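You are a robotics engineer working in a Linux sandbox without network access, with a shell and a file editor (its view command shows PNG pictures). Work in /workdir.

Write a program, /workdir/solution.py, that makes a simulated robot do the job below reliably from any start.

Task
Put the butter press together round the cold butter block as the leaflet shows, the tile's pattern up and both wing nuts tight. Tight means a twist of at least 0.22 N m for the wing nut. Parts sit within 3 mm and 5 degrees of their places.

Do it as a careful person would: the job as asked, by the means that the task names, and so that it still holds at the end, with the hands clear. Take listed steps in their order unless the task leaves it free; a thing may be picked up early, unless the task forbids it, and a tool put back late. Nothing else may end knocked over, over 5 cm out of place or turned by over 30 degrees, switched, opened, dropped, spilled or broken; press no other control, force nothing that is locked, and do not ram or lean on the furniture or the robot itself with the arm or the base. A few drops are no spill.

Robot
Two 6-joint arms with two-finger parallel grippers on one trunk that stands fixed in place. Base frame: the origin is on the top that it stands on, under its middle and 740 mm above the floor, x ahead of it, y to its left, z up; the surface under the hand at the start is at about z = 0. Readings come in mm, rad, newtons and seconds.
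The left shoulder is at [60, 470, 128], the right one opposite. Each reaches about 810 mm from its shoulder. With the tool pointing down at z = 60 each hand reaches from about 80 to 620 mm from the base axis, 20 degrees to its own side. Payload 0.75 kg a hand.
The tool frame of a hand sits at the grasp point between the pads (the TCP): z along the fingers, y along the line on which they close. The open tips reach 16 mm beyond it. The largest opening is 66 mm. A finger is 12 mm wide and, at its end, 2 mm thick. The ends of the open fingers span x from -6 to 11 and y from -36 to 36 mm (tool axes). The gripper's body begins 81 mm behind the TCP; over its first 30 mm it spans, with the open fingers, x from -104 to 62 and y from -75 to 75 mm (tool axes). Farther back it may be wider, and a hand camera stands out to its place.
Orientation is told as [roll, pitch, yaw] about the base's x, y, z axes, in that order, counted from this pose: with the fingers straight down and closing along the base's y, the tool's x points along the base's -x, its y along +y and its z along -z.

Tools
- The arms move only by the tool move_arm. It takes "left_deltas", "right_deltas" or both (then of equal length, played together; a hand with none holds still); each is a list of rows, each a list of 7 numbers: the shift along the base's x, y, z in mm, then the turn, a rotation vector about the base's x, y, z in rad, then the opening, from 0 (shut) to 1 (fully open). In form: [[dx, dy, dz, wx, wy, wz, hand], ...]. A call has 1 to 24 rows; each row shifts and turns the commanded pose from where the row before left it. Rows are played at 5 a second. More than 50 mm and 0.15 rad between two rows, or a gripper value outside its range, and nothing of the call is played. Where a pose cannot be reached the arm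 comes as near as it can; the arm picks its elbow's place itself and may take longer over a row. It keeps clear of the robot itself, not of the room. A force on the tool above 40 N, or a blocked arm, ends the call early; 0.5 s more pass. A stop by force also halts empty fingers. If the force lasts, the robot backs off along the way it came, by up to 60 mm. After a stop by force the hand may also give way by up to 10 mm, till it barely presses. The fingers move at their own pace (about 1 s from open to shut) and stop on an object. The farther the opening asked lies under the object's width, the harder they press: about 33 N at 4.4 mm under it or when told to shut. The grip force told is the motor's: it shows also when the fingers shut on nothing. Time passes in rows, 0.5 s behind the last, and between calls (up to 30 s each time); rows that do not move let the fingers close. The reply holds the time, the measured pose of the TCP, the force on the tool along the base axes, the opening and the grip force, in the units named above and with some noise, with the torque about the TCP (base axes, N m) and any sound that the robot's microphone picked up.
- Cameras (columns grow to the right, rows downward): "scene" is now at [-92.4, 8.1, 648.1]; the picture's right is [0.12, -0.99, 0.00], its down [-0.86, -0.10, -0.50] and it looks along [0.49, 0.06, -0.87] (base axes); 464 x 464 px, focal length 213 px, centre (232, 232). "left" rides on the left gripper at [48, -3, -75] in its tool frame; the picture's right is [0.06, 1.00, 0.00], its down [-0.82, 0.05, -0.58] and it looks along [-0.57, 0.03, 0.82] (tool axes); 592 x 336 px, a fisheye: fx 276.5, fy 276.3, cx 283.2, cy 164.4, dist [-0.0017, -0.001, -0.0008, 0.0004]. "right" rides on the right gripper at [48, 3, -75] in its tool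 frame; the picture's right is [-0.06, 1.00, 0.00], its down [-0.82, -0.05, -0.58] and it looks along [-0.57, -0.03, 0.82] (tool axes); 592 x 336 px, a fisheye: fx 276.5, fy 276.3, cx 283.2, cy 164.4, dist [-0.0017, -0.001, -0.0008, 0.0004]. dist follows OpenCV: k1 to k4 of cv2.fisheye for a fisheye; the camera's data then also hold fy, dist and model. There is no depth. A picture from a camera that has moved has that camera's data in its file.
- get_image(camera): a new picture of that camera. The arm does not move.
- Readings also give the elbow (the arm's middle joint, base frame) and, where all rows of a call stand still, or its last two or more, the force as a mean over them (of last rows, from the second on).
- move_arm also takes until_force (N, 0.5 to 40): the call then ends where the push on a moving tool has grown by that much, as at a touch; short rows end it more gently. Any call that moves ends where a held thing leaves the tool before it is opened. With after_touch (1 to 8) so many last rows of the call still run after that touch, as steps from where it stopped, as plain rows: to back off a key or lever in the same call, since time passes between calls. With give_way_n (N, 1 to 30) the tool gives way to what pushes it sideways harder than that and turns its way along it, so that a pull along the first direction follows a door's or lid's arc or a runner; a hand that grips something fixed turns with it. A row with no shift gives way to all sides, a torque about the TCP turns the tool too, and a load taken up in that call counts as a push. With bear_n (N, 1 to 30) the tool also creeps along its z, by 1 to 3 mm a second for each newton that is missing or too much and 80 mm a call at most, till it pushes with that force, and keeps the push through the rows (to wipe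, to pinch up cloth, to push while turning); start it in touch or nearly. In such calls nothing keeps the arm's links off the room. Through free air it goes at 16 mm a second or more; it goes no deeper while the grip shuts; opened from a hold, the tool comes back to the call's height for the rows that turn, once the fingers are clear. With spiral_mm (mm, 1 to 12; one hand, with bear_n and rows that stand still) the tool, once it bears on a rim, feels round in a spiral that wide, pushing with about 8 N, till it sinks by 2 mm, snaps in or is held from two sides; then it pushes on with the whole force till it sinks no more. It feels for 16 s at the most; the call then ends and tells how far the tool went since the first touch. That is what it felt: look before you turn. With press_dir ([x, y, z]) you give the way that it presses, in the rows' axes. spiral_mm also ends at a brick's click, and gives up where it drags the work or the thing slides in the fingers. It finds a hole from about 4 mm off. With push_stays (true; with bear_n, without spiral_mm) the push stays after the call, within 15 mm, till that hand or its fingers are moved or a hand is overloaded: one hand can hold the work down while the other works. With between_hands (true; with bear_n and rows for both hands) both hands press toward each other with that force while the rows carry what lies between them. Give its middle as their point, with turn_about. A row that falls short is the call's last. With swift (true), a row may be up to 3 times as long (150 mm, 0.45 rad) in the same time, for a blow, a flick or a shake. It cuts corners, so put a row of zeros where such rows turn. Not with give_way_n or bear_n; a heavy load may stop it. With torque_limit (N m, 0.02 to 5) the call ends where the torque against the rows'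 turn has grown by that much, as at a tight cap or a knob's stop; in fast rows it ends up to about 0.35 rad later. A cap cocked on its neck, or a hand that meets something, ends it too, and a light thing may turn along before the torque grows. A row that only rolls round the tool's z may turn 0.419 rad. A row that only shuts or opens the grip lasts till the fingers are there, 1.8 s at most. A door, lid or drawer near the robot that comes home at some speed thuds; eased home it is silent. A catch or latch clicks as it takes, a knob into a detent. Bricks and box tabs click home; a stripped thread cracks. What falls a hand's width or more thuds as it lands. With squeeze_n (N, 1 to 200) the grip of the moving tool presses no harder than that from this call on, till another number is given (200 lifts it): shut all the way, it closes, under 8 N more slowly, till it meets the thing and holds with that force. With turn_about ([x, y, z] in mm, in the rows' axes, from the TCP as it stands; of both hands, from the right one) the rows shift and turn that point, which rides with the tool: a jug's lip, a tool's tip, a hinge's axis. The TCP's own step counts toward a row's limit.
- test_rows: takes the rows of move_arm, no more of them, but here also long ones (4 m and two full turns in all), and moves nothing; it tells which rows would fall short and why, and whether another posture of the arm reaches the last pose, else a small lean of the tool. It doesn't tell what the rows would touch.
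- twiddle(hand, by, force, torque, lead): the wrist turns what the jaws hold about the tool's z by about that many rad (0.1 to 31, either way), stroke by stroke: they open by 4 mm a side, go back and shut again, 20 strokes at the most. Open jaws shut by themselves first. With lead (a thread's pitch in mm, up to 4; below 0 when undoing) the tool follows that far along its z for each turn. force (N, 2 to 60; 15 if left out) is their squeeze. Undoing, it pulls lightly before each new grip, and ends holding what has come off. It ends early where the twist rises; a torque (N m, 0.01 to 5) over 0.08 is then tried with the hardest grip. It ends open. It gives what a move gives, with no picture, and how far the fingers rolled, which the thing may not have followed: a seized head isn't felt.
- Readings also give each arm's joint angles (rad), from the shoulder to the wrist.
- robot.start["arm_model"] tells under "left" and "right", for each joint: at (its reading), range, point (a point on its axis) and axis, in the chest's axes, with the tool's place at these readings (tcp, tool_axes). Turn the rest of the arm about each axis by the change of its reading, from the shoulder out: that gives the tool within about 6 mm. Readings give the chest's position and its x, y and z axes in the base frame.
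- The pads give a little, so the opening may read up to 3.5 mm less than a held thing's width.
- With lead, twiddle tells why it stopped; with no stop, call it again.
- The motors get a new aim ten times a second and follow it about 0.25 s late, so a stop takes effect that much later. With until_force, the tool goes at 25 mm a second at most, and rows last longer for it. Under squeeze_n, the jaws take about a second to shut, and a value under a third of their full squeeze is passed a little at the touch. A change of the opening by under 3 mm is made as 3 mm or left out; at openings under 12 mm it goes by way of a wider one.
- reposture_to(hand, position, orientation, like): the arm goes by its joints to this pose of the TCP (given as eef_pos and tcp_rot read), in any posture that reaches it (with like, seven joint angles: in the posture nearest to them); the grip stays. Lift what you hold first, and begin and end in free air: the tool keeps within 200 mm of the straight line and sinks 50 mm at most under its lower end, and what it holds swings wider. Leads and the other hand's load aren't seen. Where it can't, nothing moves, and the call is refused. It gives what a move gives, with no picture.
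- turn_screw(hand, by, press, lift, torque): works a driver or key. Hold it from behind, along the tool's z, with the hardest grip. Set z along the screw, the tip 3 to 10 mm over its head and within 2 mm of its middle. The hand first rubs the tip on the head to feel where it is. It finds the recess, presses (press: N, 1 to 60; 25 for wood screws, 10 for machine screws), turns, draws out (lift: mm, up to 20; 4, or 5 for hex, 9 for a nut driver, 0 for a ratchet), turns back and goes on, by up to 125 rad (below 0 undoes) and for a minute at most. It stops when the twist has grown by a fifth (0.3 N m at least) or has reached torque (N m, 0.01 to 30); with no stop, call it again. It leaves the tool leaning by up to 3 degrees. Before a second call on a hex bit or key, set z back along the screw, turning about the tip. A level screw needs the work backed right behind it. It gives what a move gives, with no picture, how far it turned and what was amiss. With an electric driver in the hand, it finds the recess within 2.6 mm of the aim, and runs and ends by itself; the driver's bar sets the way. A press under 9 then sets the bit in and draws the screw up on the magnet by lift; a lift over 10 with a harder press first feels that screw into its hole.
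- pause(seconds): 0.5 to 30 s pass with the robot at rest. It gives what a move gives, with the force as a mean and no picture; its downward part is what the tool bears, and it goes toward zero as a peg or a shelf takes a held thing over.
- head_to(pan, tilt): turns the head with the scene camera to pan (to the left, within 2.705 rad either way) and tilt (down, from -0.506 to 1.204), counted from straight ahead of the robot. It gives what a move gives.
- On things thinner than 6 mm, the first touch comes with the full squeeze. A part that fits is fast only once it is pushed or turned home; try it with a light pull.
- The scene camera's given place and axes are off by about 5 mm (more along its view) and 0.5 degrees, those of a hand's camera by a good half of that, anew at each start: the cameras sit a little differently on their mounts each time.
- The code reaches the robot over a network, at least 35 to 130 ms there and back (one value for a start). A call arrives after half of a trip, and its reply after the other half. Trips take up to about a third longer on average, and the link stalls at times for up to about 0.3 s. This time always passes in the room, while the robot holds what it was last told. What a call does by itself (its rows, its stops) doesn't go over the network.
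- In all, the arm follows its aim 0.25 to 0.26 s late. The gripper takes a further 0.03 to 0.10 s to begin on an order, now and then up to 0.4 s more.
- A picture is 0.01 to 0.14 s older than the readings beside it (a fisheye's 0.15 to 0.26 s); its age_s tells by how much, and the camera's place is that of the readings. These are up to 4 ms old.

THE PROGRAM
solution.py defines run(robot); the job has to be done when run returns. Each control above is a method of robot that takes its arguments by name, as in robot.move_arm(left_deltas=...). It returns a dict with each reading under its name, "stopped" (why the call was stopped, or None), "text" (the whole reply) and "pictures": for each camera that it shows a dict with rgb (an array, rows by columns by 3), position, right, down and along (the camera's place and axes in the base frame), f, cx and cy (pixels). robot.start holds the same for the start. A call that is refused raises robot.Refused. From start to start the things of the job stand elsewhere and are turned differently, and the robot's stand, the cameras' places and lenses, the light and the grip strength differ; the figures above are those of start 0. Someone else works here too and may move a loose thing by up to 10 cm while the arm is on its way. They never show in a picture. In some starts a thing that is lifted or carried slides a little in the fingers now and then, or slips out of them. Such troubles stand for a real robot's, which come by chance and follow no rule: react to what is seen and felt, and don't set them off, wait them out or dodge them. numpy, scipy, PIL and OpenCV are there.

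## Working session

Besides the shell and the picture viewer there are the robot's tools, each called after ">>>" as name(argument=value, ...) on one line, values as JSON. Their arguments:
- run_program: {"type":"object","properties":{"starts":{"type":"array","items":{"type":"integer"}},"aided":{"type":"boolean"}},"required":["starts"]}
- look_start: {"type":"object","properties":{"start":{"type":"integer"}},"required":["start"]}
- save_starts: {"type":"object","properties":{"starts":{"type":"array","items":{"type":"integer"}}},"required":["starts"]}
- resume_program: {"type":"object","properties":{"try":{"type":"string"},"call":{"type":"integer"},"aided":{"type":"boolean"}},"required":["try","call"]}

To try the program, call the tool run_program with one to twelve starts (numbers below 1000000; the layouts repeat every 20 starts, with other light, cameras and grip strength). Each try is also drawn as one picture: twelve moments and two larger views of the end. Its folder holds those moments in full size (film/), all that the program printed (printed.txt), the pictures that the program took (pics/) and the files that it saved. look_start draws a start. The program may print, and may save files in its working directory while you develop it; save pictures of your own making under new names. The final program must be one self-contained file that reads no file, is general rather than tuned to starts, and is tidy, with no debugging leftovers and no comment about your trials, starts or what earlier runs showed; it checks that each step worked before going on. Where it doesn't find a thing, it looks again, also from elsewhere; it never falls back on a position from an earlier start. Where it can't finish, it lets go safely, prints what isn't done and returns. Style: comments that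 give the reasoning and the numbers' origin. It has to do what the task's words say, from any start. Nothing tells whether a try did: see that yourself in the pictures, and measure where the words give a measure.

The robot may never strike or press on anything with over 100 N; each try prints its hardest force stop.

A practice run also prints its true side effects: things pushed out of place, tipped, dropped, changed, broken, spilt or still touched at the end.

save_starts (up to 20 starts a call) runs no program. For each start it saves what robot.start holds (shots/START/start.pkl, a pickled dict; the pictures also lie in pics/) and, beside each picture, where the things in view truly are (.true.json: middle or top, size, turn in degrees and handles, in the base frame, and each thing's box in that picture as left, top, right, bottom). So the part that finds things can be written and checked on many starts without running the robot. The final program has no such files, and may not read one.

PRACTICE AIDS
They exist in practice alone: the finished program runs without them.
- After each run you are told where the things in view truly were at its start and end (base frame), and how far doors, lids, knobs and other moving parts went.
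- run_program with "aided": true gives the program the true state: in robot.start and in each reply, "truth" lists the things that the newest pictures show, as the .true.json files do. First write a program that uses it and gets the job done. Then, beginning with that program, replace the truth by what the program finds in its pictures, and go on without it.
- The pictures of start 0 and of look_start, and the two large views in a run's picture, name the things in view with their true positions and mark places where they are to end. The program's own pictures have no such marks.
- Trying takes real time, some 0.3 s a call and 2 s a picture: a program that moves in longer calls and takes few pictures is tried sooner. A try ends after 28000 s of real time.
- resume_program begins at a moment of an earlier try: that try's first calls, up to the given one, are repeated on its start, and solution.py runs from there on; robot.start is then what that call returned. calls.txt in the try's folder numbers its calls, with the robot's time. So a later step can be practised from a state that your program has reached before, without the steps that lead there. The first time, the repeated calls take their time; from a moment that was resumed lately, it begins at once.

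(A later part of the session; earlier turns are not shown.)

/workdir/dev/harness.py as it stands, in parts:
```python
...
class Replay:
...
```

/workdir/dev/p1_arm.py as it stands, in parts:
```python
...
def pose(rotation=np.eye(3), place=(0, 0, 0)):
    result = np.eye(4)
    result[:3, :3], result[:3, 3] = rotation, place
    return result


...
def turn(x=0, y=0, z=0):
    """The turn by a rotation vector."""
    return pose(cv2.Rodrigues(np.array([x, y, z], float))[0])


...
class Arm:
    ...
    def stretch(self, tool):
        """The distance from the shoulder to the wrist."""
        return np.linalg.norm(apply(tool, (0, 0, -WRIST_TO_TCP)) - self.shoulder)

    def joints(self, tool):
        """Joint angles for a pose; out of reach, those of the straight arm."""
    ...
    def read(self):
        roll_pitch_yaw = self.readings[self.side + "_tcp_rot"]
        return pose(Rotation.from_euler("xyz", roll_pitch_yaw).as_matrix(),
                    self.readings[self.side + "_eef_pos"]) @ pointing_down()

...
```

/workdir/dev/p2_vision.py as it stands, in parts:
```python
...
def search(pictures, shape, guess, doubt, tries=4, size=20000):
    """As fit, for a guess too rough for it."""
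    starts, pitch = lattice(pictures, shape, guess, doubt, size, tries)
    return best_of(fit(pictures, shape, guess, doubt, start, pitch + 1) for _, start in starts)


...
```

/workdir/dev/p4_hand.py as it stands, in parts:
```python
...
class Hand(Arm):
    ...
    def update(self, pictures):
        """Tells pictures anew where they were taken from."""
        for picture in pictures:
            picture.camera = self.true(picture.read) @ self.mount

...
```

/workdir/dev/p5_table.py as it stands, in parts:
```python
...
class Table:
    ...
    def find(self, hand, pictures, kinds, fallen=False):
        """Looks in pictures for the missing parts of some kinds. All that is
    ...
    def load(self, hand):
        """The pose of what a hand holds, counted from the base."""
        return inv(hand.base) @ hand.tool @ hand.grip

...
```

```bash
cd /workdir; cat > dev/sc.py <<'E'
"""condensed screw log"""
import sys,re
for run in sys.argv[1:]:
    s=open(f'/workdir/runs/{run}/out.txt').read();s=s[s.find('== screw'):]
    print('#####',run);o=''
    for l in s.splitlines():
        w=l.replace('[',' ').replace(']',' ').split()
        if l.startswith('  nut'): m=re.search(r'\] (\S+) T\[(.*?)\|z(\d+)',l);o+=f" n{float(m[1]):.1f}/{m[3]}" if m else ' n?'
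        elif l.startswith(' stroke'): o+=f" s{float(w[2]):.1f}w{float(w[3]):.0f}{'!' if 'True' in l else ''}"
        elif l.startswith('== screw'): o+='\n=='+w[2]
        elif l.startswith('Trouble'): o+=' TROUBLE '+l[9:30]
        elif l.startswith('   ') and ':' in l: o+=' ['+' '.join(x.split('/')[0].split(':')[1].replace('0.','.') for x in w if ':' in x)+']'
        elif l.startswith('TRUE'): o+='\n'+l[l.find('bar'):]
    print(o)
E
python3 dev/sc.py 039_start6{1,3,4,6,7,8} 039_start7{0,1}
```

```text
##### 039_start61

==0.4 n5.5/138 TROUBLE the fingers did not c
==0.4 n5.9/138 s1.9w17 n6.5/137 s3.1w17 n5.5/137 s3.1w17 n5.3/136 s3.1w17 n4.1/136 s3.1w17 n4.0/135 s3.1w17 n3.5/134 s3.2w17 n2.0/134 s3.1w17 n2.3/133 s3.1w17 n0.9/132 s2.6w17 n2.6/132
==-4.0 n10.0/138 s1.4w17 n9.2/138 s3.2w17 n7.6/137 s3.1w17 n6.6/136 s3.1w17 n5.7/136 s3.1w17 n5.5/135 s3.1w17 n5.1/134 s3.2w17 n4.4/134 s3.1w17 n3.4/133 s3.1w17 n3.5/133 s3.1w17 n3.5/132 s3.1w17 n2.8/131 s3.2w17 n2.0/131 s3.1w17 n1.6/130 s3.2w17 n0.5/129 s0.9w16! [.09 .08 .08 .12 .07 .08 .09 .06 .09 .09 .07 .07 .10 .08 .07 .08 .08 .14 .15 .21 .17 .15 .32 1.10] n-0.2/129
==-4.0 n1.9/132 s0.6w17 n2.0/132 TROUBLE the fingers did not c
==-4.0 n1.2/132 TROUBLE the fingers did not c
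==-4.0 n1.1/132 TROUBLE the fingers did not c
==-4.0 n0.6/132 s0.9w16! [.16 .15 .29 .46 .10 .13 .08 .40 .17 .29 .15 .14 .67] n0.3/132
==-4.0 n-0.2/129 s0.8w16! [.24 .37 .55] n-1.8/129
bar(-1,-1,91,t1) nut(100,1,129,t0) nut(-100,-0,132,t0) coll(92,5,154,t11) bar(-1,1,145,t4) peg(25,50,126,t8) peg(-27,51,125,t8) peg(26,-48,124,t8) peg(-27,-50,125,t8) boar(59,2,120,t5) boar(-59,1,121,t4) boar(-1,40,117,t3) boar(2,-36,113,t4)
##### 039_start63

==0.4 n5.9/138 s2.5w17 n5.8/137 s3.1w17 n6.3/137 s3.2w17 n5.3/136 s3.2w17 n4.3/135 s3.2w17 n4.0/135 s3.2w17 n3.5/134 s3.1w17 n3.6/134 s3.2w17 n2.5/133 s3.1w17 n2.0/132 s3.2w17 n1.2/132 s3.2w17 n0.1/131 s-1.6w17 n0.9/131
==-4.0 n4.0/138 TROUBLE the fingers did not c
==-4.0 n5.3/138 TROUBLE the fingers did not c
==-4.0 n5.8/138 TROUBLE the fingers did not c
==-4.0 n5.0/138 s0.7w16 n4.7/138 s0.4w17 n5.0/138 s3.2w17 n4.3/137 s3.2w16 n3.7/136 s3.3w17 n3.0/136 s3.2w17 n2.2/135 s3.1w17 n1.8/135 s3.2w17 n1.0/134 s3.1w17 n0.5/133 s3.2w17 n-0.4/133 s3.2w17 n-0.8/132 s3.2w16 n-1.6/132 s3.4w17 n-2.0/131 s3.2w17 n-2.5/130 s3.2w17 n-3.4/130 s2.9w16! [.34 .66 .66 .75 1.97] n-2.9/129
==-4.0 n2.0/131 s0.5w16! [.35 .45 .11 .28 .49 .51 .53 .73 .31 .53 .54 .64 .50 .65 .67 .60 .42 1.24] n2.5/131
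==-4.0 n-2.0/129 TROUBLE the fingers did not c
==-4.0 n-3.1/129 s1.7w16! [.25 .37 .44 .65 1.13] n-2.1/129
bar(0,0,91,t1) nut(-100,1,131,t0) nut(101,-1,129,t1) bar(3,2,138,t3) peg(30,50,125,t8) peg(-25,52,123,t7) peg(27,-47,127,t8) peg(-27,-43,124,t7) boar(60,1,123,t4) boar(-57,6,123,t4) boar(6,39,117,t3) boar(2,-37,115,t4)
##### 039_start64

==0.4 n6.8/138 s2.6w16 n7.0/137 s0.4w17 n7.3/137 s3.1w17 n6.9/137 s3.3w17 n6.2/136 s3.2w17 n5.6/135 s3.2w17 n6.1/135 s3.3w17 n5.2/134 s3.2w17 n5.5/134 s3.2w17 n3.8/133 s3.3w17 n3.1/132 s3.2w17 n2.5/132 s3.2w17 n1.5/131 s3.2w16 n-0.2/131 s-3.0w16 n2.2/131
==-4.0 n5.2/138 s1.2w17 n6.6/138 s3.1w16 n6.2/137 s0.4w17 n7.0/137 s3.1w15 n6.4/136 s3.4w17 n6.4/136 s3.2w16 n6.2/135 s0.3w17 n5.2/135 TROUBLE the fingers did not c
==-4.0 n5.3/135 s3.1w17 n4.4/135 s3.2w16 n3.5/134 s0.4w17 n3.6/134 TROUBLE the fingers did not c
==-4.0 n2.4/134 TROUBLE the fingers did not c
==-4.0 n3.0/134 s3.2w17 n3.8/133 s3.1w17 n2.1/133 s3.3w17 n1.5/132 s3.2w16 n2.6/132 s0.4w17 n1.2/131 TROUBLE the fingers did not c
==-4.0 n0.2/131 TROUBLE the fingers did not c
==-4.0 n0.6/131 TROUBLE the fingers did not c
==-4.0 n0.5/131 TROUBLE the fingers did not c
==-4.0 n0.1/131 s3.1w16 n0.4/131 s0.3w17 n-0.2/131 TROUBLE the fingers did not c
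bar(1,1,91,t0) nut(-100,-1,131,t0) nut(100,-0,131,t0) bar(-1,-4,144,t4) peg(-28,-52,126,t8) peg(23,-50,127,t8) peg(-25,49,125,t8) peg(27,48,126,t8) boar(-58,-3,127,t3) boar(57,-0,125,t3) boar(-2,-40,119,t4) boar(-2,38,116,t3) [] []
##### 039_start66

==0.4 n6.5/138 s1.4w17 n7.7/138 s3.1w17 n6.5/137 s3.1w17 n6.4/136 s3.2w17 n6.2/136 s3.1w17 n5.3/135 s3.2w17 n4.2/134 s3.1w17 n3.8/134 s3.1w17 n3.7/133 s3.2w17 n3.1/133 s3.1w17 n1.7/132 s3.1w17 n2.4/131 s3.2w17 n1.0/131 s2.9w17 n1.6/130
==-4.0 n6.9/138 s0.8w17 n9.5/138 s3.1w17 n8.3/137 s3.1w17 n8.7/137 s3.1w17 n7.4/136 s3.2w17 n6.8/135 s3.1w17 n6.0/135 s3.1w17 n6.0/134 s3.1w17 n4.6/133 s3.1w17 n4.2/133 s3.1w17 n3.4/132 s3.1w17 n2.9/132 s3.1w17 n1.8/131 s3.1w17 n1.4/130 s2.3w16! [.10 .12 .35 .34 .43 .31 .32 .46 .88] n-0.1/130
==-4.0 n-0.5/130 s1.9w16! [.37 .09 .34 .13 .56 .42 1.15] n0.1/130
==-4.0 n-2.9/130 s0.5w16! [.33 .51 .77] n0.5/130
bar(-1,1,90,t0) nut(100,-1,130,t0) nut(-100,-0,130,t0) coll(-97,-1,151,t11) bar(2,-0,145,t3) peg(-27,-49,126,t8) peg(26,-50,126,t8) peg(-26,51,124,t8) peg(27,48,124,t7) boar(-59,-0,123,t3) boar(58,-1,123,t4) boar(-1,-37,116,t4) boar(-5,39,118,t4)
##### 039_start67

==0.4 n5.8/138 s2.2w17 n6.4/137 s3.2w17 n5.4/137 s3.1w17 n5.5/136 s3.2w17 n5.2/136 s3.2w17 n4.7/135 s3.2w17 n4.8/134 s3.2w17 n4.0/134 s3.2w17 n3.3/133 s3.1w17 n2.3/132 s3.1w17 n1.9/132 s3.2w17 n1.3/131 s3.2w17 n1.2/131 s3.2w17 n-0.7/130 s-2.3w17 n-1.1/130
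==-4.0 n7.9/138 s2.8w17 n10.6/137 s3.2w17 n10.1/137 s3.2w17 n9.7/136 s3.2w17 n8.7/135 s3.2w17 n9.5/135 s3.1w17 n10.0/134 s3.2w17 n9.1/134 s3.2w17 n8.4/133 s3.2w17 n11.4/132 TROUBLE the fingers did not c
==-4.0 n4.2/132 s2.4w15 n0.2/132 s0.8w17 n1.7/132 s3.1w17 n0.8/131 s3.2w17 n-0.1/131 s3.2w17 n-0.1/130 s1.6w16! [.34 .39 .29 .10 .13 .12 .10 .12 .12 .12 .16 .34 .43 .12 .10 .09 .10 .10 .32 .53 .44 .78 .53 .70 1.19] n0.0/130
==-4.0 n-2.1/130 s0.5w16! [.47 .13 .53 .72 .80 .57 .88 .50 .67 .69 1.12] n0.3/130
==-4.0 n1.9/130 s0.4w16! [.43 .50 .71 .80 .82 .75 .73 1.16] n-0.2/130
bar(1,-1,91,t0) nut(101,1,130,t0) nut(-100,-1,130,t0) bar(-1,8,135,t3) peg(23,59,125,t8) peg(-29,56,125,t8) peg(26,-39,128,t8) peg(-24,-42,125,t7) boar(60,16,116,t3) boar(-60,4,124,t3) boar(-2,45,122,t4) boar(6,-31,119,t4)
##### 039_start68

==0.4 n6.7/138 s2.3w17 n7.7/137 s3.2w17 n6.6/137 s3.2w17 n7.5/136 s3.2w16 n6.1/136 s0.4w17 n4.7/136 TROUBLE the fingers did not c
==0.4 n4.1/136 s3.2w16 n3.4/135 s0.3w17 n4.0/135 s3.2w17 n3.1/134 s3.2w17 n2.6/134 s3.2w17 n2.1/133 s3.2w16 n1.3/132 s0.4w17 n1.3/132 TROUBLE the fingers did not c
==0.4 n-0.3/132 s-2.3w17 n1.5/133
==-4.0 n6.0/138 s2.3w17 n8.5/138 s3.2w17 n7.0/137 s3.1w17 n7.1/136 s3.1w17 n6.4/136 s3.1w17 n6.1/135 s3.1w17 n5.0/134 s3.2w17 n4.2/134 s3.1w17 n3.9/133 s3.1w17 n2.9/133 s3.2w17 n2.5/132 s3.2w17 n1.2/131 s3.1w17 n1.5/131 s3.3w17 n1.4/130 s3.2w17 n-0.1/129 s1.3w16! [.07 .13 .09 .11 .08 .10 .09 .12 .08 .10 .08 .12 .10 .09 .08 .09 .09 .09 .08 .11 .11 .10 .12 .07 .09 .08 .09 .09 .10 .07 .12 .08 .18 .12 .14 .11 .07 .08 .13 .07 .20 .26 .15] n-0.7/129 TROUBLE the fingers did not c
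==-4.0 n-0.1/129 s0.6w16! [.30 .37 .73] n-1.3/129
==-4.0 n-0.4/133 s2.0w16! [.24 .26 .27 .34 .36 .49 .10 .37 .58] n2.3/132
==-4.0 n-1.1/129 s0.4w16! [.16 .24 .47 .13 .38 .40 .40 .56] n-1.1/129
bar(1,0,91,t1) nut(100,1,129,t0) nut(-100,-1,132,t0) coll(-100,0,114,t1) coll(-96,7,154,t12) bar(-2,10,139,t3) peg(23,61,124,t8) peg(-31,58,127,t8) peg(25,-38,126,t8) peg(-26,-39,127,t8) boar(55,16,120,t4) boar(-59,10,123,t3) boar(-1,49,116,t4) boar(2,-24,112,t4)
##### 039_start70

==0.4 n7.1/138 s2.3w17 n8.0/137 s3.1w17 n7.3/137 s3.2w17 n6.3/136 s3.1w17 n5.9/136 s3.1w17 n5.2/135 s3.1w17 n4.9/134 s3.1w17 n5.1/134 s3.1w17 n3.9/133 s3.1w17 n2.5/132 s3.1w17 n2.6/132 s3.1w17 n2.1/131 s3.1w17 n1.9/131 s3.2w17 n1.3/130 s3.1w17 n0.9/129 s2.6w17 n0.0/129
==-4.0 n8.1/138 s1.3w17 n9.6/138 s3.1w17 n8.8/137 s3.1w17 n8.3/136 s3.1w17 n7.7/136 s3.1w17 n7.2/135 s3.1w17 n6.9/135 s3.1w17 n6.0/134 s3.1w17 n5.3/133 s3.1w17 n5.0/133 s0.7w16! [.09 .12 .11 .11 .10 .15 .17 .12 .14 .13 .32 .41 .42 .34 .35 .70] n5.3/133
==-4.0 n0.2/129 s0.5w16! [.50 .67 .80] n-0.4/129
==-4.0 n3.8/133 s0.5w16! [.39 .37 .56 .08 .38 .25 .52 .61 .65 .63 .65 .81] n2.3/132
bar(1,1,91,t1) nut(-99,0,132,t0) nut(100,-0,129,t0) coll(-96,-4,145,t11) bar(0,0,141,t3) peg(-25,-51,126,t8) peg(27,-51,128,t8) peg(-26,46,128,t7) peg(26,49,128,t7) boar(-61,-8,116,t4) boar(60,-3,121,t3) boar(1,-39,118,t4) boar(-3,38,118,t3)
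##### 039_start71

==0.4 n7.1/138 s1.6w12 n8.5/138 s1.0w17 n8.2/138 s3.1w17 n7.0/137 s3.2w17 n6.9/136 s3.2w17 n5.7/136 s3.2w17 n6.4/135 s3.2w17 n5.0/134 s3.1w16 n5.1/134 s0.4w17 n4.8/134 TROUBLE the fingers did not c
==0.4 n3.4/134 s3.2w17 n3.2/133 s3.2w17 n2.5/133 s3.2w17 n2.2/132 s3.1w16 n1.6/131 s0.4w17 n1.4/131 TROUBLE the fingers did not c
==0.4 n1.5/131 s1.0w17 n1.9/131 TROUBLE the fingers did not c
==0.4 n1.6/131 s3.2w3 n0.4/131 s-0.2w17 n1.3/131
==-4.0 n6.6/138 s2.4w17 n7.4/138 s1.3w17 n8.9/138 s3.1w17 n7.6/137 s3.2w17 n7.0/136 s3.2w16 n6.5/136 s0.4w17 n5.6/136 TROUBLE the fingers did not c
==-4.0 n6.0/136 s3.1w17 n5.4/135 s3.2w17 n4.5/134 s3.2w17 n4.3/134 s3.2w16 n3.9/133 s0.4w17 n3.7/133 TROUBLE the fingers did not c
==-4.0 n3.8/133 s2.7w16 n3.0/133 s1.0w17 n2.1/133 TROUBLE the fingers did not c
==-4.0 n5.5/133 s3.1w17 n5.3/132 s3.2w17 n5.0/131 s3.1w16 n2.1/131 s0.4w17 n1.3/131 TROUBLE the fingers did not c
==-4.0 n2.0/131 s3.1w17 n1.1/130 s3.2w16 n-0.4/130 s0.4w16! [.20 .21 .21 .17 .21 .12 .10 .15 .15 .12 .59 .35 .43 .53 .74 .93 1.25] n0.4/129
==-4.0 n1.3/131 TROUBLE the fingers did not c
==-4.0 n1.8/131 TROUBLE the fingers did not c
==-4.0 n1.5/131 s0.7w16! [.44 .50 .42 .19 .50 .07 .17 .35 .51 .36 .37 .38 .45 .37 .49 .25 .37 .43 .39] n0.9/131 s0.5w16! [.32 .12 .21 .17 .56] n0.6/131 s0.5w16 n1.0/131 TROUBLE the fingers did not c
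==-4.0 n1.7/131 s0.4w16 n0.9/131 s0.3w16 n0.7/131 TROUBLE the fingers did not c
==-4.0 n1.7/131 s0.4w16 n-0.3/131 s0.3w16 n0.5/131 TROUBLE the fingers did not c
==-4.0 n-0.5/131 s0.4w16! [.22 .10 .09 .12 .11 .27 .09 .09 .39 .47 .52 .37 .78 .43 1.42] n-0.1/131
==-4.0 n-0.7/130 s0.3w16 n-0.9/130 TROUBLE the fingers did not c
==-4.0 n1.2/130 s0.5w16! [.42 .21 .41 .58 .54 .39 .54 .53 .87 .64 1.16] n-1.3/129
bar(-1,1,91,t0) nut(99,-0,131,t0) nut(-101,1,129,t0) bar(-1,-17,143,t4) peg(-29,-66,127,t8) peg(-28,31,124,t8) peg(24,29,127,t8) boar(-61,-24,124,t4) boar(54,-18,127,t3) boar(-3,-57,118,t3) boar(-4,21,109,t4)
```

```bash
cd /workdir; cat > dev/t50.py <<'E'
from aid import *
run=sys.argv[1]
L=harness.load(run);cps=dict(l.split() for l in open(f'/workdir/runs/{run}/cp.txt'))
for i in range(int(cps['15']),len(L)):
    n,kw,o=L[i]
    if kw.get('squeeze_n')==200 and isinstance(o,dict):
        q=o['right_joint angles']
        print(i,o['right_gripper_width'],np.round(o['right_eef_pos']),np.round(q[6],2),np.round(o['right_wrist_force']),np.round(L[i-1][2]['right_eef_pos']),np.round(L[i-1][2]['right_wrist_force']),L[i-1][2]['right_gripper_width'])
E
cd dev; python3 t50.py 039_start64 | tail -32; grep -n -B3 "Trouble: the fingers did not close on a" ../runs/039_start64/out.txt | head -14 | cut -c1-170
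```

```text
721 17.0 [126.  28. 140.] -0.71 [-0. -0.  1.] [127.  28. 140.] [-1.  5. -0.] 56.0
727 17.0 [127.  28. 139.] -0.67 [-1. -1.  1.] [127.  30. 140.] [ 2. 10.  1.] 56.0
733 17.0 [126.  28. 138.] -0.79 [-1.  4.  0.] [127.  29. 138.] [-0.  2. -1.] 55.6
739 17.0 [126.  29. 137.] -0.69 [-2. -0. -1.] [127.  30. 137.] [ 0.  6. -0.] 56.0
745 17.0 [126.  29. 137.] -0.67 [ 0.  7. -0.] [127.  29. 137.] [-0.  6. -0.] 56.0
751 17.0 [126.  28. 135.] -0.66 [-0.  4. -0.] [127.  29. 135.] [-1.  5. -2.] 56.0
758 16.8 [126.  29. 142.] 2.13 [-0. -1.  4.] [128.  29. 142.] [-0. -4.  0.] 56.0
773 17.0 [320.  -2. 147.] -0.64 [ 0. -0.  0.] [321.  -2. 148.] [4. 7. 2.] 56.0
779 17.0 [321.  -3. 143.] -2.63 [2. 5. 3.] [319.  -1. 145.] [2. 4. 2.] 56.0
785 17.0 [321.  -2. 140.] 0.14 [-5. -7.  1.] [321.  -2. 140.] [4. 6. 2.] 56.0
791 16.4 [323.  -2. 133.] -2.63 [ 5. 11.  1.] [322.  -2. 133.] [ 7. 12.  1.] 56.0
797 17.0 [320.  -2. 136.] -2.87 [-3. -3. -1.] [321.  -1. 137.] [4. 9. 2.] 55.6
803 17.0 [322.  -2. 142.] -2.66 [-2. -4.  0.] [322.  -2. 142.] [-1. -2.  0.] 56.0
809 17.0 [321.  -1. 143.] 0.18 [ -6. -10.   0.] [322.  -2. 142.] [-4. -7. -2.] 56.0
815 24.0 [323.  -1. 129.] -2.62 [3. 7. 0.] [323.  -2. 128.] [4. 7. 1.] 56.0
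837 17.0 [321.  -2. 139.] -2.62 [-1. -4. -0.] [321.  -1. 139.] [4. 5. 1.] 56.0
843 17.0 [321.  -2. 141.] -2.65 [1. 3. 5.] [319.   0. 143.] [-3. -0.  1.] 56.0
849 17.0 [321.  -1. 139.] 0.14 [-5. -9.  0.] [321.  -3. 139.] [ -4. -10.  -2.] 56.0
855 24.0 [322.  -2. 129.] -2.63 [ 5. 10.  1.] [322.  -2. 128.] [ 7. 11.  2.] 56.0
873 24.0 [319.  -3. 128.] -2.64 [4. 7. 0.] [319.  -2. 128.] [ 7. 12.  2.] 56.0
892 17.0 [320.  -3. 136.] -2.63 [ 3.  3. -1.] [320.  -2. 138.] [5. 7. 2.] 56.0
898 17.0 [320.  -2. 140.] -2.62 [-5. -8. -0.] [318.  -1. 140.] [-6. -9. -2.] 56.0
904 17.0 [321.  -2. 139.] -2.75 [ -6. -10.  -0.] [320.  -2. 139.] [-3. -6. -1.] 55.8
910 17.0 [322.  -1. 137.] -2.65 [1. 2. 2.] [321.  -2. 137.] [-2. -4. -1.] 56.0
917 17.0 [321.  -2. 137.] 0.12 [-5. -7. -0.] [322.  -3. 137.] [-4. -8. -2.] 56.0
923 24.0 [322.  -1. 127.] -2.62 [2. 4. 0.] [322.  -1. 126.] [ 6. 12.  2.] 56.0
944 23.8 [321.  -2. 130.] -2.59 [-2. -4.  0.] [322.  -0. 132.] [4. 7. 2.] 56.0
962 23.8 [320.  -2. 130.] -2.62 [-1. -4.  0.] [321.  -0. 130.] [4. 6. 1.] 56.0
981 24.0 [319.  -3. 131.] -2.62 [2. 3. 0.] [320.  -2. 130.] [ 6. 12.  2.] 55.8
1003 17.0 [320.  -3. 134.] -2.62 [4. 6. 0.] [321.  -2. 134.] [ 6. 12.  2.] 56.0
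1010 17.0 [320.  -2. 140.] 0.17 [-4. -6. -0.] [319.  -1. 140.] [ -7. -12.  -4.] 56.0
1016 23.8 [321.  -1. 126.] -2.61 [ 6. 11.  1.] [321.  -0. 126.] [ 6. 13.  2.] 56.0
292-  nut 0.58 [-2802.4    -0.1     0.1     0.4] 6.18 T[9,3,1|z135 y-134 t0]
293- stroke 0.34 0.34 17.0 [0.9 1.4 4.1] 0.1 False [-0.41 -0.33  0.  ]
294-  nut 0.65 [-4.  -0.   0.1 -1. ] 5.15 T[9,3,-0|z135 y-153 t0]
295:Trouble: the fingers did not close on a wing nut.
--
301-  nut 0.6 [366.5  -0.1  -0.2  -0.3] 3.48 T[8,3,-1|z134 y-132 t0]
302- stroke 0.37 0.37 17.0 [-5.  -8.6 -0.2] 0.13 False [0.09 0.12 0.  ]
303-  nut 0.64 [ 2.6  0.4 -0.   0.2] 3.58 T[9,3,-1|z134 y-153 t0]
304:Trouble: the fingers did not close on a wing nut.
305-== screw -4.0 call 862 t 1741.7
306-  nut 0.65 [15.6 -2.7  0.1 -1.2] 2.35 T[8,3,-3|z134 y-153 t0]
307:Trouble: the fingers did not close on a wing nut.
--
317-  nut 0.56 [397.4   1.   -0.5   1.7] 2.6 T[9,3,0|z132 y-131 t0]
```

```bash
cd /workdir; python3 - <<'E'
import sys;sys.path.insert(0,'/workdir/dev')
import harness,numpy as np
np.set_printoptions(precision=2,suppress=True,linewidth=170)
L=harness.load('039_start64')
for n in range(796,816):
    name,kw,o=L[n]
    if name!='move_arm': continue
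    r=np.array(kw['right_deltas']);print(n,len(r),r.sum(0)[:6],o['right_eef_pos'],o['right_tcp_rot'],o['right_joint angles'][6],o['right_gripper_width'],o['right_wrist_force'],o['stopped'])
E
sed -n 286,294p runs/039_start64/out.txt
```

```text
796 3 [0.02 0.51 0.37 0.01 0.01 0.25] [320.9, -1.1, 137.3] [0.042, -0.047, -2.348] -2.868 55.6 [4.1, 8.9, 1.8] None
797 5 [0. 0. 0. 0. 0. 0.] [320.4, -2.4, 135.6] [0.045, -0.056, -2.346] -2.869 17.0 [-2.7, -3.0, -1.2] None
798 12 [ 0.    0.   -0.68  0.09 -0.08 -3.39] [320.7, -2.2, 134.5] [-0.051, 0.002, 0.559] 0.515 17.0 [1.6, 2.4, 0.0] None
799 4 [0. 0. 0. 0. 0. 0.] [321.1, -2.1, 134.6] [-0.051, 0.0, 0.552] 0.522 56.0 [2.8, 4.9, 1.0] None
800 10 [ 0.    0.    0.   -0.08  0.07  3.14] [320.5, -2.7, 141.4] [0.044, -0.033, -2.597] -2.621 56.0 [-5.3, -10.7, -3.1] None
802 2 [ 0.27  0.59  0.8  -0.   -0.01  0.04] [321.6, -2.4, 142.3] [0.046, -0.031, -2.562] -2.655 56.0 [-0.7, -2.1, 0.3] None
803 5 [0. 0. 0. 0. 0. 0.] [321.5, -1.7, 141.9] [0.045, -0.028, -2.557] -2.66 17.0 [-1.9, -4.1, 0.0] None
804 11 [ 0.    0.   -0.64  0.11 -0.08 -3.18] [320.8, -2.2, 141.1] [-0.049, -0.012, 0.555] 0.52 16.2 [-1.1, -0.3, 0.5] None
805 4 [0. 0. 0. 0. 0. 0.] [321.1, -2.2, 141.0] [-0.049, -0.012, 0.55] 0.525 56.0 [-0.6, -2.9, -1.0] None
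806 10 [ 0.    0.    0.   -0.11  0.08  3.14] [320.1, -1.4, 140.8] [0.047, -0.026, -2.597] -2.616 56.0 [-7.3, -10.1, -3.2] None
808 22 [ 0.65 -0.48  1.06  0.01 -0.16 -2.8 ] [322.0, -2.0, 142.1] [-0.057, 0.087, 0.89] 0.173 56.0 [-3.6, -6.6, -1.5] None
809 5 [0. 0. 0. 0. 0. 0.] [320.7, -1.1, 142.6] [-0.058, 0.091, 0.888] 0.176 17.0 [-5.7, -9.6, 0.2] None
810 2 [ 0.    0.   -0.07 -0.   -0.03 -0.34] [320.7, -1.2, 142.4] [-0.086, 0.067, 0.551] 0.513 17.0 [0.9, 1.4, 4.1] None
811 4 [0. 0. 0. 0. 0. 0.] [321.0, -1.1, 142.3] [-0.085, 0.066, 0.55] 0.515 56.0 [-2.0, -3.4, -0.8] None
812 10 [0.   0.   0.   0.04 0.3  3.12] [320.9, -1.6, 143.4] [0.086, -0.101, -2.616] -2.608 56.0 [-5.9, -10.3, -2.0] None
814 2 [-0.03 -0.29 -2.11  0.05 -0.04  0.01] [323.0, -1.9, 128.4] [0.07, -0.059, -2.602] -2.618 56.0 [3.5, 7.0, 1.1] None
815 5 [0. 0. 0. 0. 0. 0.] [322.6, -1.3, 129.0] [0.07, -0.056, -2.597] -2.621 24.0 [3.1, 6.7, 0.5] None
  nut 0.62 [6.1 1.4 0.1 0.9] 7.02 T[10,3,-0|z137 y28 t0]
 stroke 3.16 3.15 15.2 [-3.5 -2.9 -0.1] 0.06 False [-0.42  0.17  0.  ]
  nut 0.55 [246.2  -0.2  -1.1   0. ] 6.41 T[9,3,0|z136 y-139 t0]
 stroke 3.4 3.39 17.0 [1.6 2.4 0. ] 0.06 False [-0.31 -0.25  0.  ]
  nut 0.6 [32.2  0.2  0.1  0.7] 6.39 T[9,3,0|z136 y28 t0]
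 stroke 3.18 3.18 16.2 [-1.1 -0.3  0.5] 0.03 False [-0.36 -0.34  0.  ]
  nut 0.58 [-2802.4    -0.1     0.1     0.4] 6.18 T[9,3,1|z135 y-134 t0]
 stroke 0.34 0.34 17.0 [0.9 1.4 4.1] 0.1 False [-0.41 -0.33  0.  ]
  nut 0.65 [-4.  -0.   0.1 -1. ] 5.15 T[9,3,-0|z135 y-153 t0]
```

```bash
cd /workdir; cat > dev/t51.py <<'E'
from aid import *
L=harness.load(sys.argv[1]);r=harness.Replay(sys.argv[1]);h=Hand(r,'right',dict(r.start))
sent=h.read()
for n in range(1,int(sys.argv[3])):
    name,kw,o=L[n]
    if 'right_deltas' not in kw: continue
    for row in kw['right_deltas']:
        R=turn(*row[3:6])[:3,:3]@sent[:3,:3];sent=pose(R,sent[:3,3]+row[:3])
    h.readings.update(o)
    if o['stopped'] or 'out of reach' in o['text'] or 'bear_n' in kw: sent=h.read()
    if n>=int(sys.argv[2]): print(n,sent[:3,3].round(1),h.read()[:3,3],round(h.stretch(sent)),(h.joints(sent)*1e3).round(),((h.joints(h.read())-h.joints(sent))*1e3).round(),o['right_gripper_width'])
E
cd dev; python3 t51.py 039_start64 790 816
```

```text
790 [320.6  -5.2 156. ] [321.7  -1.5 132.9] 583 [ 1076.   895.   554.   -42.  1712. -2624.] [ -3.  93. -91.  12.  63.  -6.] 56.0
791 [320.6  -5.2 156. ] [322.6  -1.6 132.8] 583 [ 1076.   895.   554.   -42.  1712. -2624.] [ -4.  86. -78.  11.  50.  -9.] 16.4
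792 [320.6  -5.2 155.4] [315.6  -4.6 132.6] 584 [1075.  902.  544.  -41. 1722.  535.] [ 10.  23.  35.  -3. -19. -17.] 15.2
793 [320.6  -5.2 155.4] [319.1  -2.1 132.8] 584 [1075.  902.  544.  -41. 1722.  535.] [  8.  22.  36.  -7. -39. -12.] 55.6
794 [320.6  -5.2 155.4] [320.7  -2.6 141.8] 583 [ 1076.   894.   557.   -42.  1710. -2610.] [ -2.  62. -66.  12.  48.  -8.] 55.6
796 [320.6  -4.7 155.7] [320.9  -1.1 137.3] 581 [ 1073.   881.   580.   -34.  1686. -2861.] [  0.  72. -68.   6.  47.  -5.] 55.6
797 [320.6  -4.7 155.7] [320.4  -2.4 135.6] 581 [ 1073.   881.   580.   -34.  1686. -2861.] [  0.  74. -66.   6.  52.  -8.] 17.0
798 [320.6  -4.7 155.1] [320.7  -2.2 134.5] 581 [1073.  887.  570.  -33. 1695.  533.] [  6.  21.  32. -10. -37. -17.] 17.0
799 [320.6  -4.7 155.1] [321.1  -2.1 134.6] 581 [1073.  887.  570.  -33. 1695.  533.] [  6.  21.  32. -11. -38. -10.] 56.0
800 [320.6  -4.7 155.1] [320.5  -2.7 141.4] 580 [ 1073.   880.   583.   -35.  1684. -2612.] [ -3.  57. -57.  13.  45.  -7.] 56.0
802 [320.9  -4.1 155.9] [321.6  -2.4 142.3] 581 [ 1076.   882.   578.   -42.  1685. -2649.] [ -6.  59. -61.  16.  48.  -6.] 56.0
803 [320.9  -4.1 155.9] [321.5  -1.7 141.9] 581 [ 1076.   882.   578.   -42.  1685. -2649.] [ -5.  58. -59.  15.  43. -10.] 17.0
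804 [320.9  -4.1 155.2] [320.8  -2.2 141.1] 582 [1076.  889.  568.  -41. 1694.  534.] [  5.   7.  34.  -8. -37. -12.] 16.2
805 [320.9  -4.1 155.2] [321.1  -2.2 141. ] 582 [1076.  889.  568.  -41. 1694.  534.] [  4.   9.  33.  -8. -36.  -8.] 56.0
806 [320.9  -4.1 155.2] [320.1  -1.4 140.8] 581 [ 1076.   881.   580.   -43.  1683. -2608.] [ -2.  56. -52.  15.  39.  -8.] 56.0
808 [321.5  -4.6 156.3] [322.   -2.  142.1] 597 [1072. 1013.  339.  -36. 1884.  187.] [  4.   1.  47.  -5. -46. -13.] 56.0
809 [321.5  -4.6 156.3] [320.7  -1.1 142.6] 597 [1072. 1013.  339.  -36. 1884.  187.] [  6.  10.  28.  -5. -31.  -9.] 17.0
810 [321.5  -4.6 156.2] [320.7  -1.2 142.4] 597 [1072. 1012.  340.  -35. 1883.  529.] [  7.  11.  27.  -7. -30. -14.] 17.0
811 [321.5  -4.6 156.2] [321.   -1.1 142.3] 597 [1072. 1012.  340.  -35. 1883.  529.] [  6.  11.  28.  -7. -32. -14.] 56.0
812 [321.5  -4.6 156.2] [320.9  -1.6 143.4] 596 [ 1072.  1001.   360.   -37.  1868. -2605.] [  -2.   83. -111.   14.   72.   -3.] 56.0
814 [321.5  -4.9 154.1] [323.   -1.9 128.4] 583 [ 1075.   900.   550.   -45.  1712. -2610.] [ -5.  88. -73.  14.  50.  -7.] 56.0
815 [321.5  -4.9 154.1] [322.6  -1.3 129. ] 583 [ 1075.   900.   550.   -45.  1712. -2610.] [ -3.  87. -73.  12.  48. -11.] 24.0
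```

```bash
cd /workdir; cat > dev/sp.py <<'E'
"""condensed pick log: sp.py kind runs..."""
import sys,re
for run in sys.argv[2:]:
    s=open(f'/workdir/runs/{run}/out.txt').read();on=False;o=''
    for l in s.splitlines():
        w=l.replace('[',' ').replace(']',' ').split()
        if l.startswith('=='):
            on=sys.argv[1] in l
            if on: o+='\n  '+w[-3]+':'
        elif not on: continue
        elif l.startswith(' seen'): o+=f" seen{w[1]}/sl{w[w.index('slope')+1]}/{w[-1] if 'T' in w else ''}"
        elif l.startswith(' grips'): o+=f" g({w[1]},{w[2]},w{float(w[3]):.0f}{'L' if w[4]=='True' else ''})"
        elif l.startswith(' shut'): o+=f" shut{w[1]}"
        elif l.startswith(' lay'): o+=f" lay(sl{w[-3]},ln{w[-1]})"
        elif l.startswith(' hover'): o+=' hov'
        elif l.startswith(' sits'): o+=' sits'
        elif l.startswith('  !'): o+=' !'+' '.join(w[2:5])
        elif l.startswith('Trouble'): o+=' TROUBLE '+l[9:36]
    print(run,o)
E
python3 dev/sp.py "wing nut" 039_start6{1,3,4,6,7,8} 039_start7{0,1}
```

```text
039_start61 
  592: seen0.66/sl1.57/t90 g(inf,10.22,w12) shut11.8 lay(sl1.56,ln-0.28) seen0.64/sl1.59/t90 g(inf,11.26,w44L) shut42.6 !stopped in row TROUBLE stopped in row 5 (right han
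  631: seen0.7/sl1.57/t90 g(inf,10.07,w12) shut11.8 lay(sl1.56,ln0.08) seen0.66/sl1.59/t90 g(inf,11.86,w44L) shut41.8 !stopped in row TROUBLE stopped in row 4 (right han
  679: seen0.69/sl1.59/t90 g(inf,10.07,w12) shut11.8 lay(sl1.56,ln0.08) seen0.61/sl1.48/t90 g(inf,11.3,w44L) shut42.6 !stopped in row TROUBLE stopped in row 4 (right han
  727: seen0.63/sl1.59/t90 g(inf,9.6,w44L) shut41.8 !stopped in row TROUBLE stopped in row 4 (right han
  759: seen0.66/sl2.06/t117 g(inf,8.37,w44L) shut42.9 lay(sl0.54,ln-0.8) seen0.62/sl0.01/t0 g(1.36,inf,w0) shut17.1 hov sits
  824: seen0.67/sl1.57/t90 g(inf,10.14,w12) shut11.8 lay(sl1.49,ln-0.48) seen0.71/sl1.6/t90 g(inf,11.67,w44L) shut41.4 !stopped in row TROUBLE stopped in row 4 (right han
  864: seen0.64/sl0.02/t0 g(1.63,inf,w0) shut17.1 hov sits
039_start63 
  737: seen0.63/sl1.49/t86 g(inf,3.01,w44) shut42.3 lay(sl0.18,ln-0.72) seen0.67/sl0.04/t0 g(0.12,inf,w0) shut16.8 !stopped in row TROUBLE stopped in row 8 (right han
  775: seen0.65/sl0.03/t0 g(0.38,inf,w0) shut16.8 !stopped in row TROUBLE stopped in row 8 (right han
  803: seen0.67/sl0.02/t0 g(0.13,inf,w0) shut16.8 hov sits
  848: seen0.63/sl1.55/t90 g(inf,10.74,w12) shut11.7 lay(sl1.53,ln-0.36) seen0.69/sl1.55/t90 g(inf,7.62,w44L) shut41.8 lay(sl0.02,ln-0.72) !stopped in row TROUBLE stopped in row 7 (right han
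  891: seen0.68/sl0.02/t0 g(0.3,inf,w0) shut16.8 hov hov TROUBLE the base is not where it wa lay(sl0.03,ln0.2)
  969: seen0.65/sl0.01/t0 g(0.45,inf,w0) shut16.8 hov hov hov TROUBLE the base is not where it wa lay(sl0.04,ln0.08)
  1044: seen0.68/sl0.02/t0 g(0.56,inf,w0) shut16.8 hov hov sits
039_start64 
  534: seen0.64/sl1.6/t90 g(inf,6.99,w44L) shut42.8 lay(sl0.26,ln0.92) seen0.67/sl0.03/t0 g(0.9,inf,w0) shut17.0 hov sits
  582: seen0.6/sl1.64/t90 g(inf,10.27,w12) shut12.4 lay(sl1.56,ln-0.32) seen0.69/sl1.56/t90 g(inf,11.37,w44L) shut41.8 lay(sl0.08,ln0.88) seen0.66/sl0.02/t0 g(0.68,inf,w0) shut17.0 hov hov sits
039_start66 
  625: seen0.69/sl1.58/t90 g(inf,7.66,w44L) shut41.8 !stopped in row TROUBLE stopped in row 5 (right han
  645: seen0.67/sl1.63/t90 g(inf,10.29,w44L) shut41.8 lay(sl0.02,ln0.88) seen0.65/sl0.01/t0 g(0.54,inf,w0) shut16.8 hov sits
  710: seen0.57/sl1.66/t90 g(inf,10.16,w44L) shut42.0 lay(sl0.3,ln-0.76) !stopped in row seen0.67/sl0.02/t0 g(1.01,inf,w0) shut16.8 hov hov sits
039_start67 
  557: seen0.62/sl1.58/t90 g(inf,6.81,w44L) shut42.6 lay(sl0.06,ln0.88) seen0.67/sl0.02/t0 g(0.28,inf,w0) shut16.9 hov sits
  612: seen0.61/sl1.48/t90 g(inf,3.1,w44L) shut12.2 TROUBLE the fingers did not close o
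  631: seen0.63/sl1.52/t90 g(inf,2.83,w44L) shut0.5 TROUBLE the fingers did not close o
  650: seen0.64/sl1.54/t90 g(inf,4.2,w44L) shut12.2 TROUBLE the fingers did not close o
  669: seen0.65/sl1.58/t90 g(inf,5.15,w44L) shut42.9 lay(sl0.09,ln0.92) seen0.68/sl0.02/t0 g(0.05,inf,w0) shut16.9 hov hov sits
039_start68 
  593: seen0.65/sl1.58/t90 g(inf,8.79,w44L) shut41.7 !stopped in row TROUBLE stopped in row 5 (right han
  613: seen0.68/sl1.63/t90 g(inf,9.89,w44L) shut42.0 !stopped in row TROUBLE stopped in row 5 (right han
  644: seen0.58/sl1.6/t90 g(inf,6.65,w44L) shut41.7 !stopped in row TROUBLE stopped in row 5 (right han
  678: seen0.64/sl1.58/t90 g(inf,9.2,w44L) shut41.7 lay(sl0.14,ln1.0) !stopped in row TROUBLE stopped in row 10 (right ha
  710: seen0.63/sl2.03/t117 g(inf,6.66,w44) shut42.6 lay(sl0.42,ln1.0) seen0.61/sl0.01/t0 g(0.5,inf,w0) shut17.1 hov sits
  769: seen0.63/sl1.65/t90 g(inf,7.4,w44L) shut41.7 !stopped in row TROUBLE stopped in row 5 (right han
  790: seen0.59/sl1.56/t90 g(inf,8.51,w44L) shut41.7 lay(sl0.06,ln0.92) seen0.67/sl0.01/t0 g(0.9,inf,w0) shut17.1 hov sits
039_start70 
  525: seen0.7/sl1.58/t90 g(inf,8.35,w44L) shut41.8 !stopped in row TROUBLE stopped in row 5 (right han
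  545: seen0.71/sl1.59/t90 g(inf,7.96,w44L) shut41.6 !stopped in row TROUBLE stopped in row 5 (right han
  575: seen0.63/sl1.57/t90 g(inf,10.37,w12) shut13.2 lay(sl1.56,ln-0.28) seen0.67/sl1.56/t90 g(inf,11.02,w44L) shut42.8 !stopped in row TROUBLE stopped in row 5 (right han
  624: seen0.68/sl1.56/t90 g(inf,9.04,w44L) shut42.0 lay(sl0.14,ln0.96) !stopped in row seen0.66/sl0.01/t0 g(1.42,inf,w0) shut16.8 hov sits
  688: seen0.62/sl0.01/t0 g(1.87,inf,w0) shut16.8 hov sits
039_start71 
  605: seen0.71/sl1.56/t90 g(inf,3.68,w44) shut42.7 lay(sl0.05,ln0.92) seen0.7/sl0.01/t0 g(0.95,inf,w0) shut17.1 hov sits
  662: seen0.72/sl1.56/t90 g(inf,4.42,w44) shut42.7 lay(sl0.18,ln-0.8) seen0.74/sl0.01/t0 g(0.76,inf,w0) shut17.1 hov sits
```

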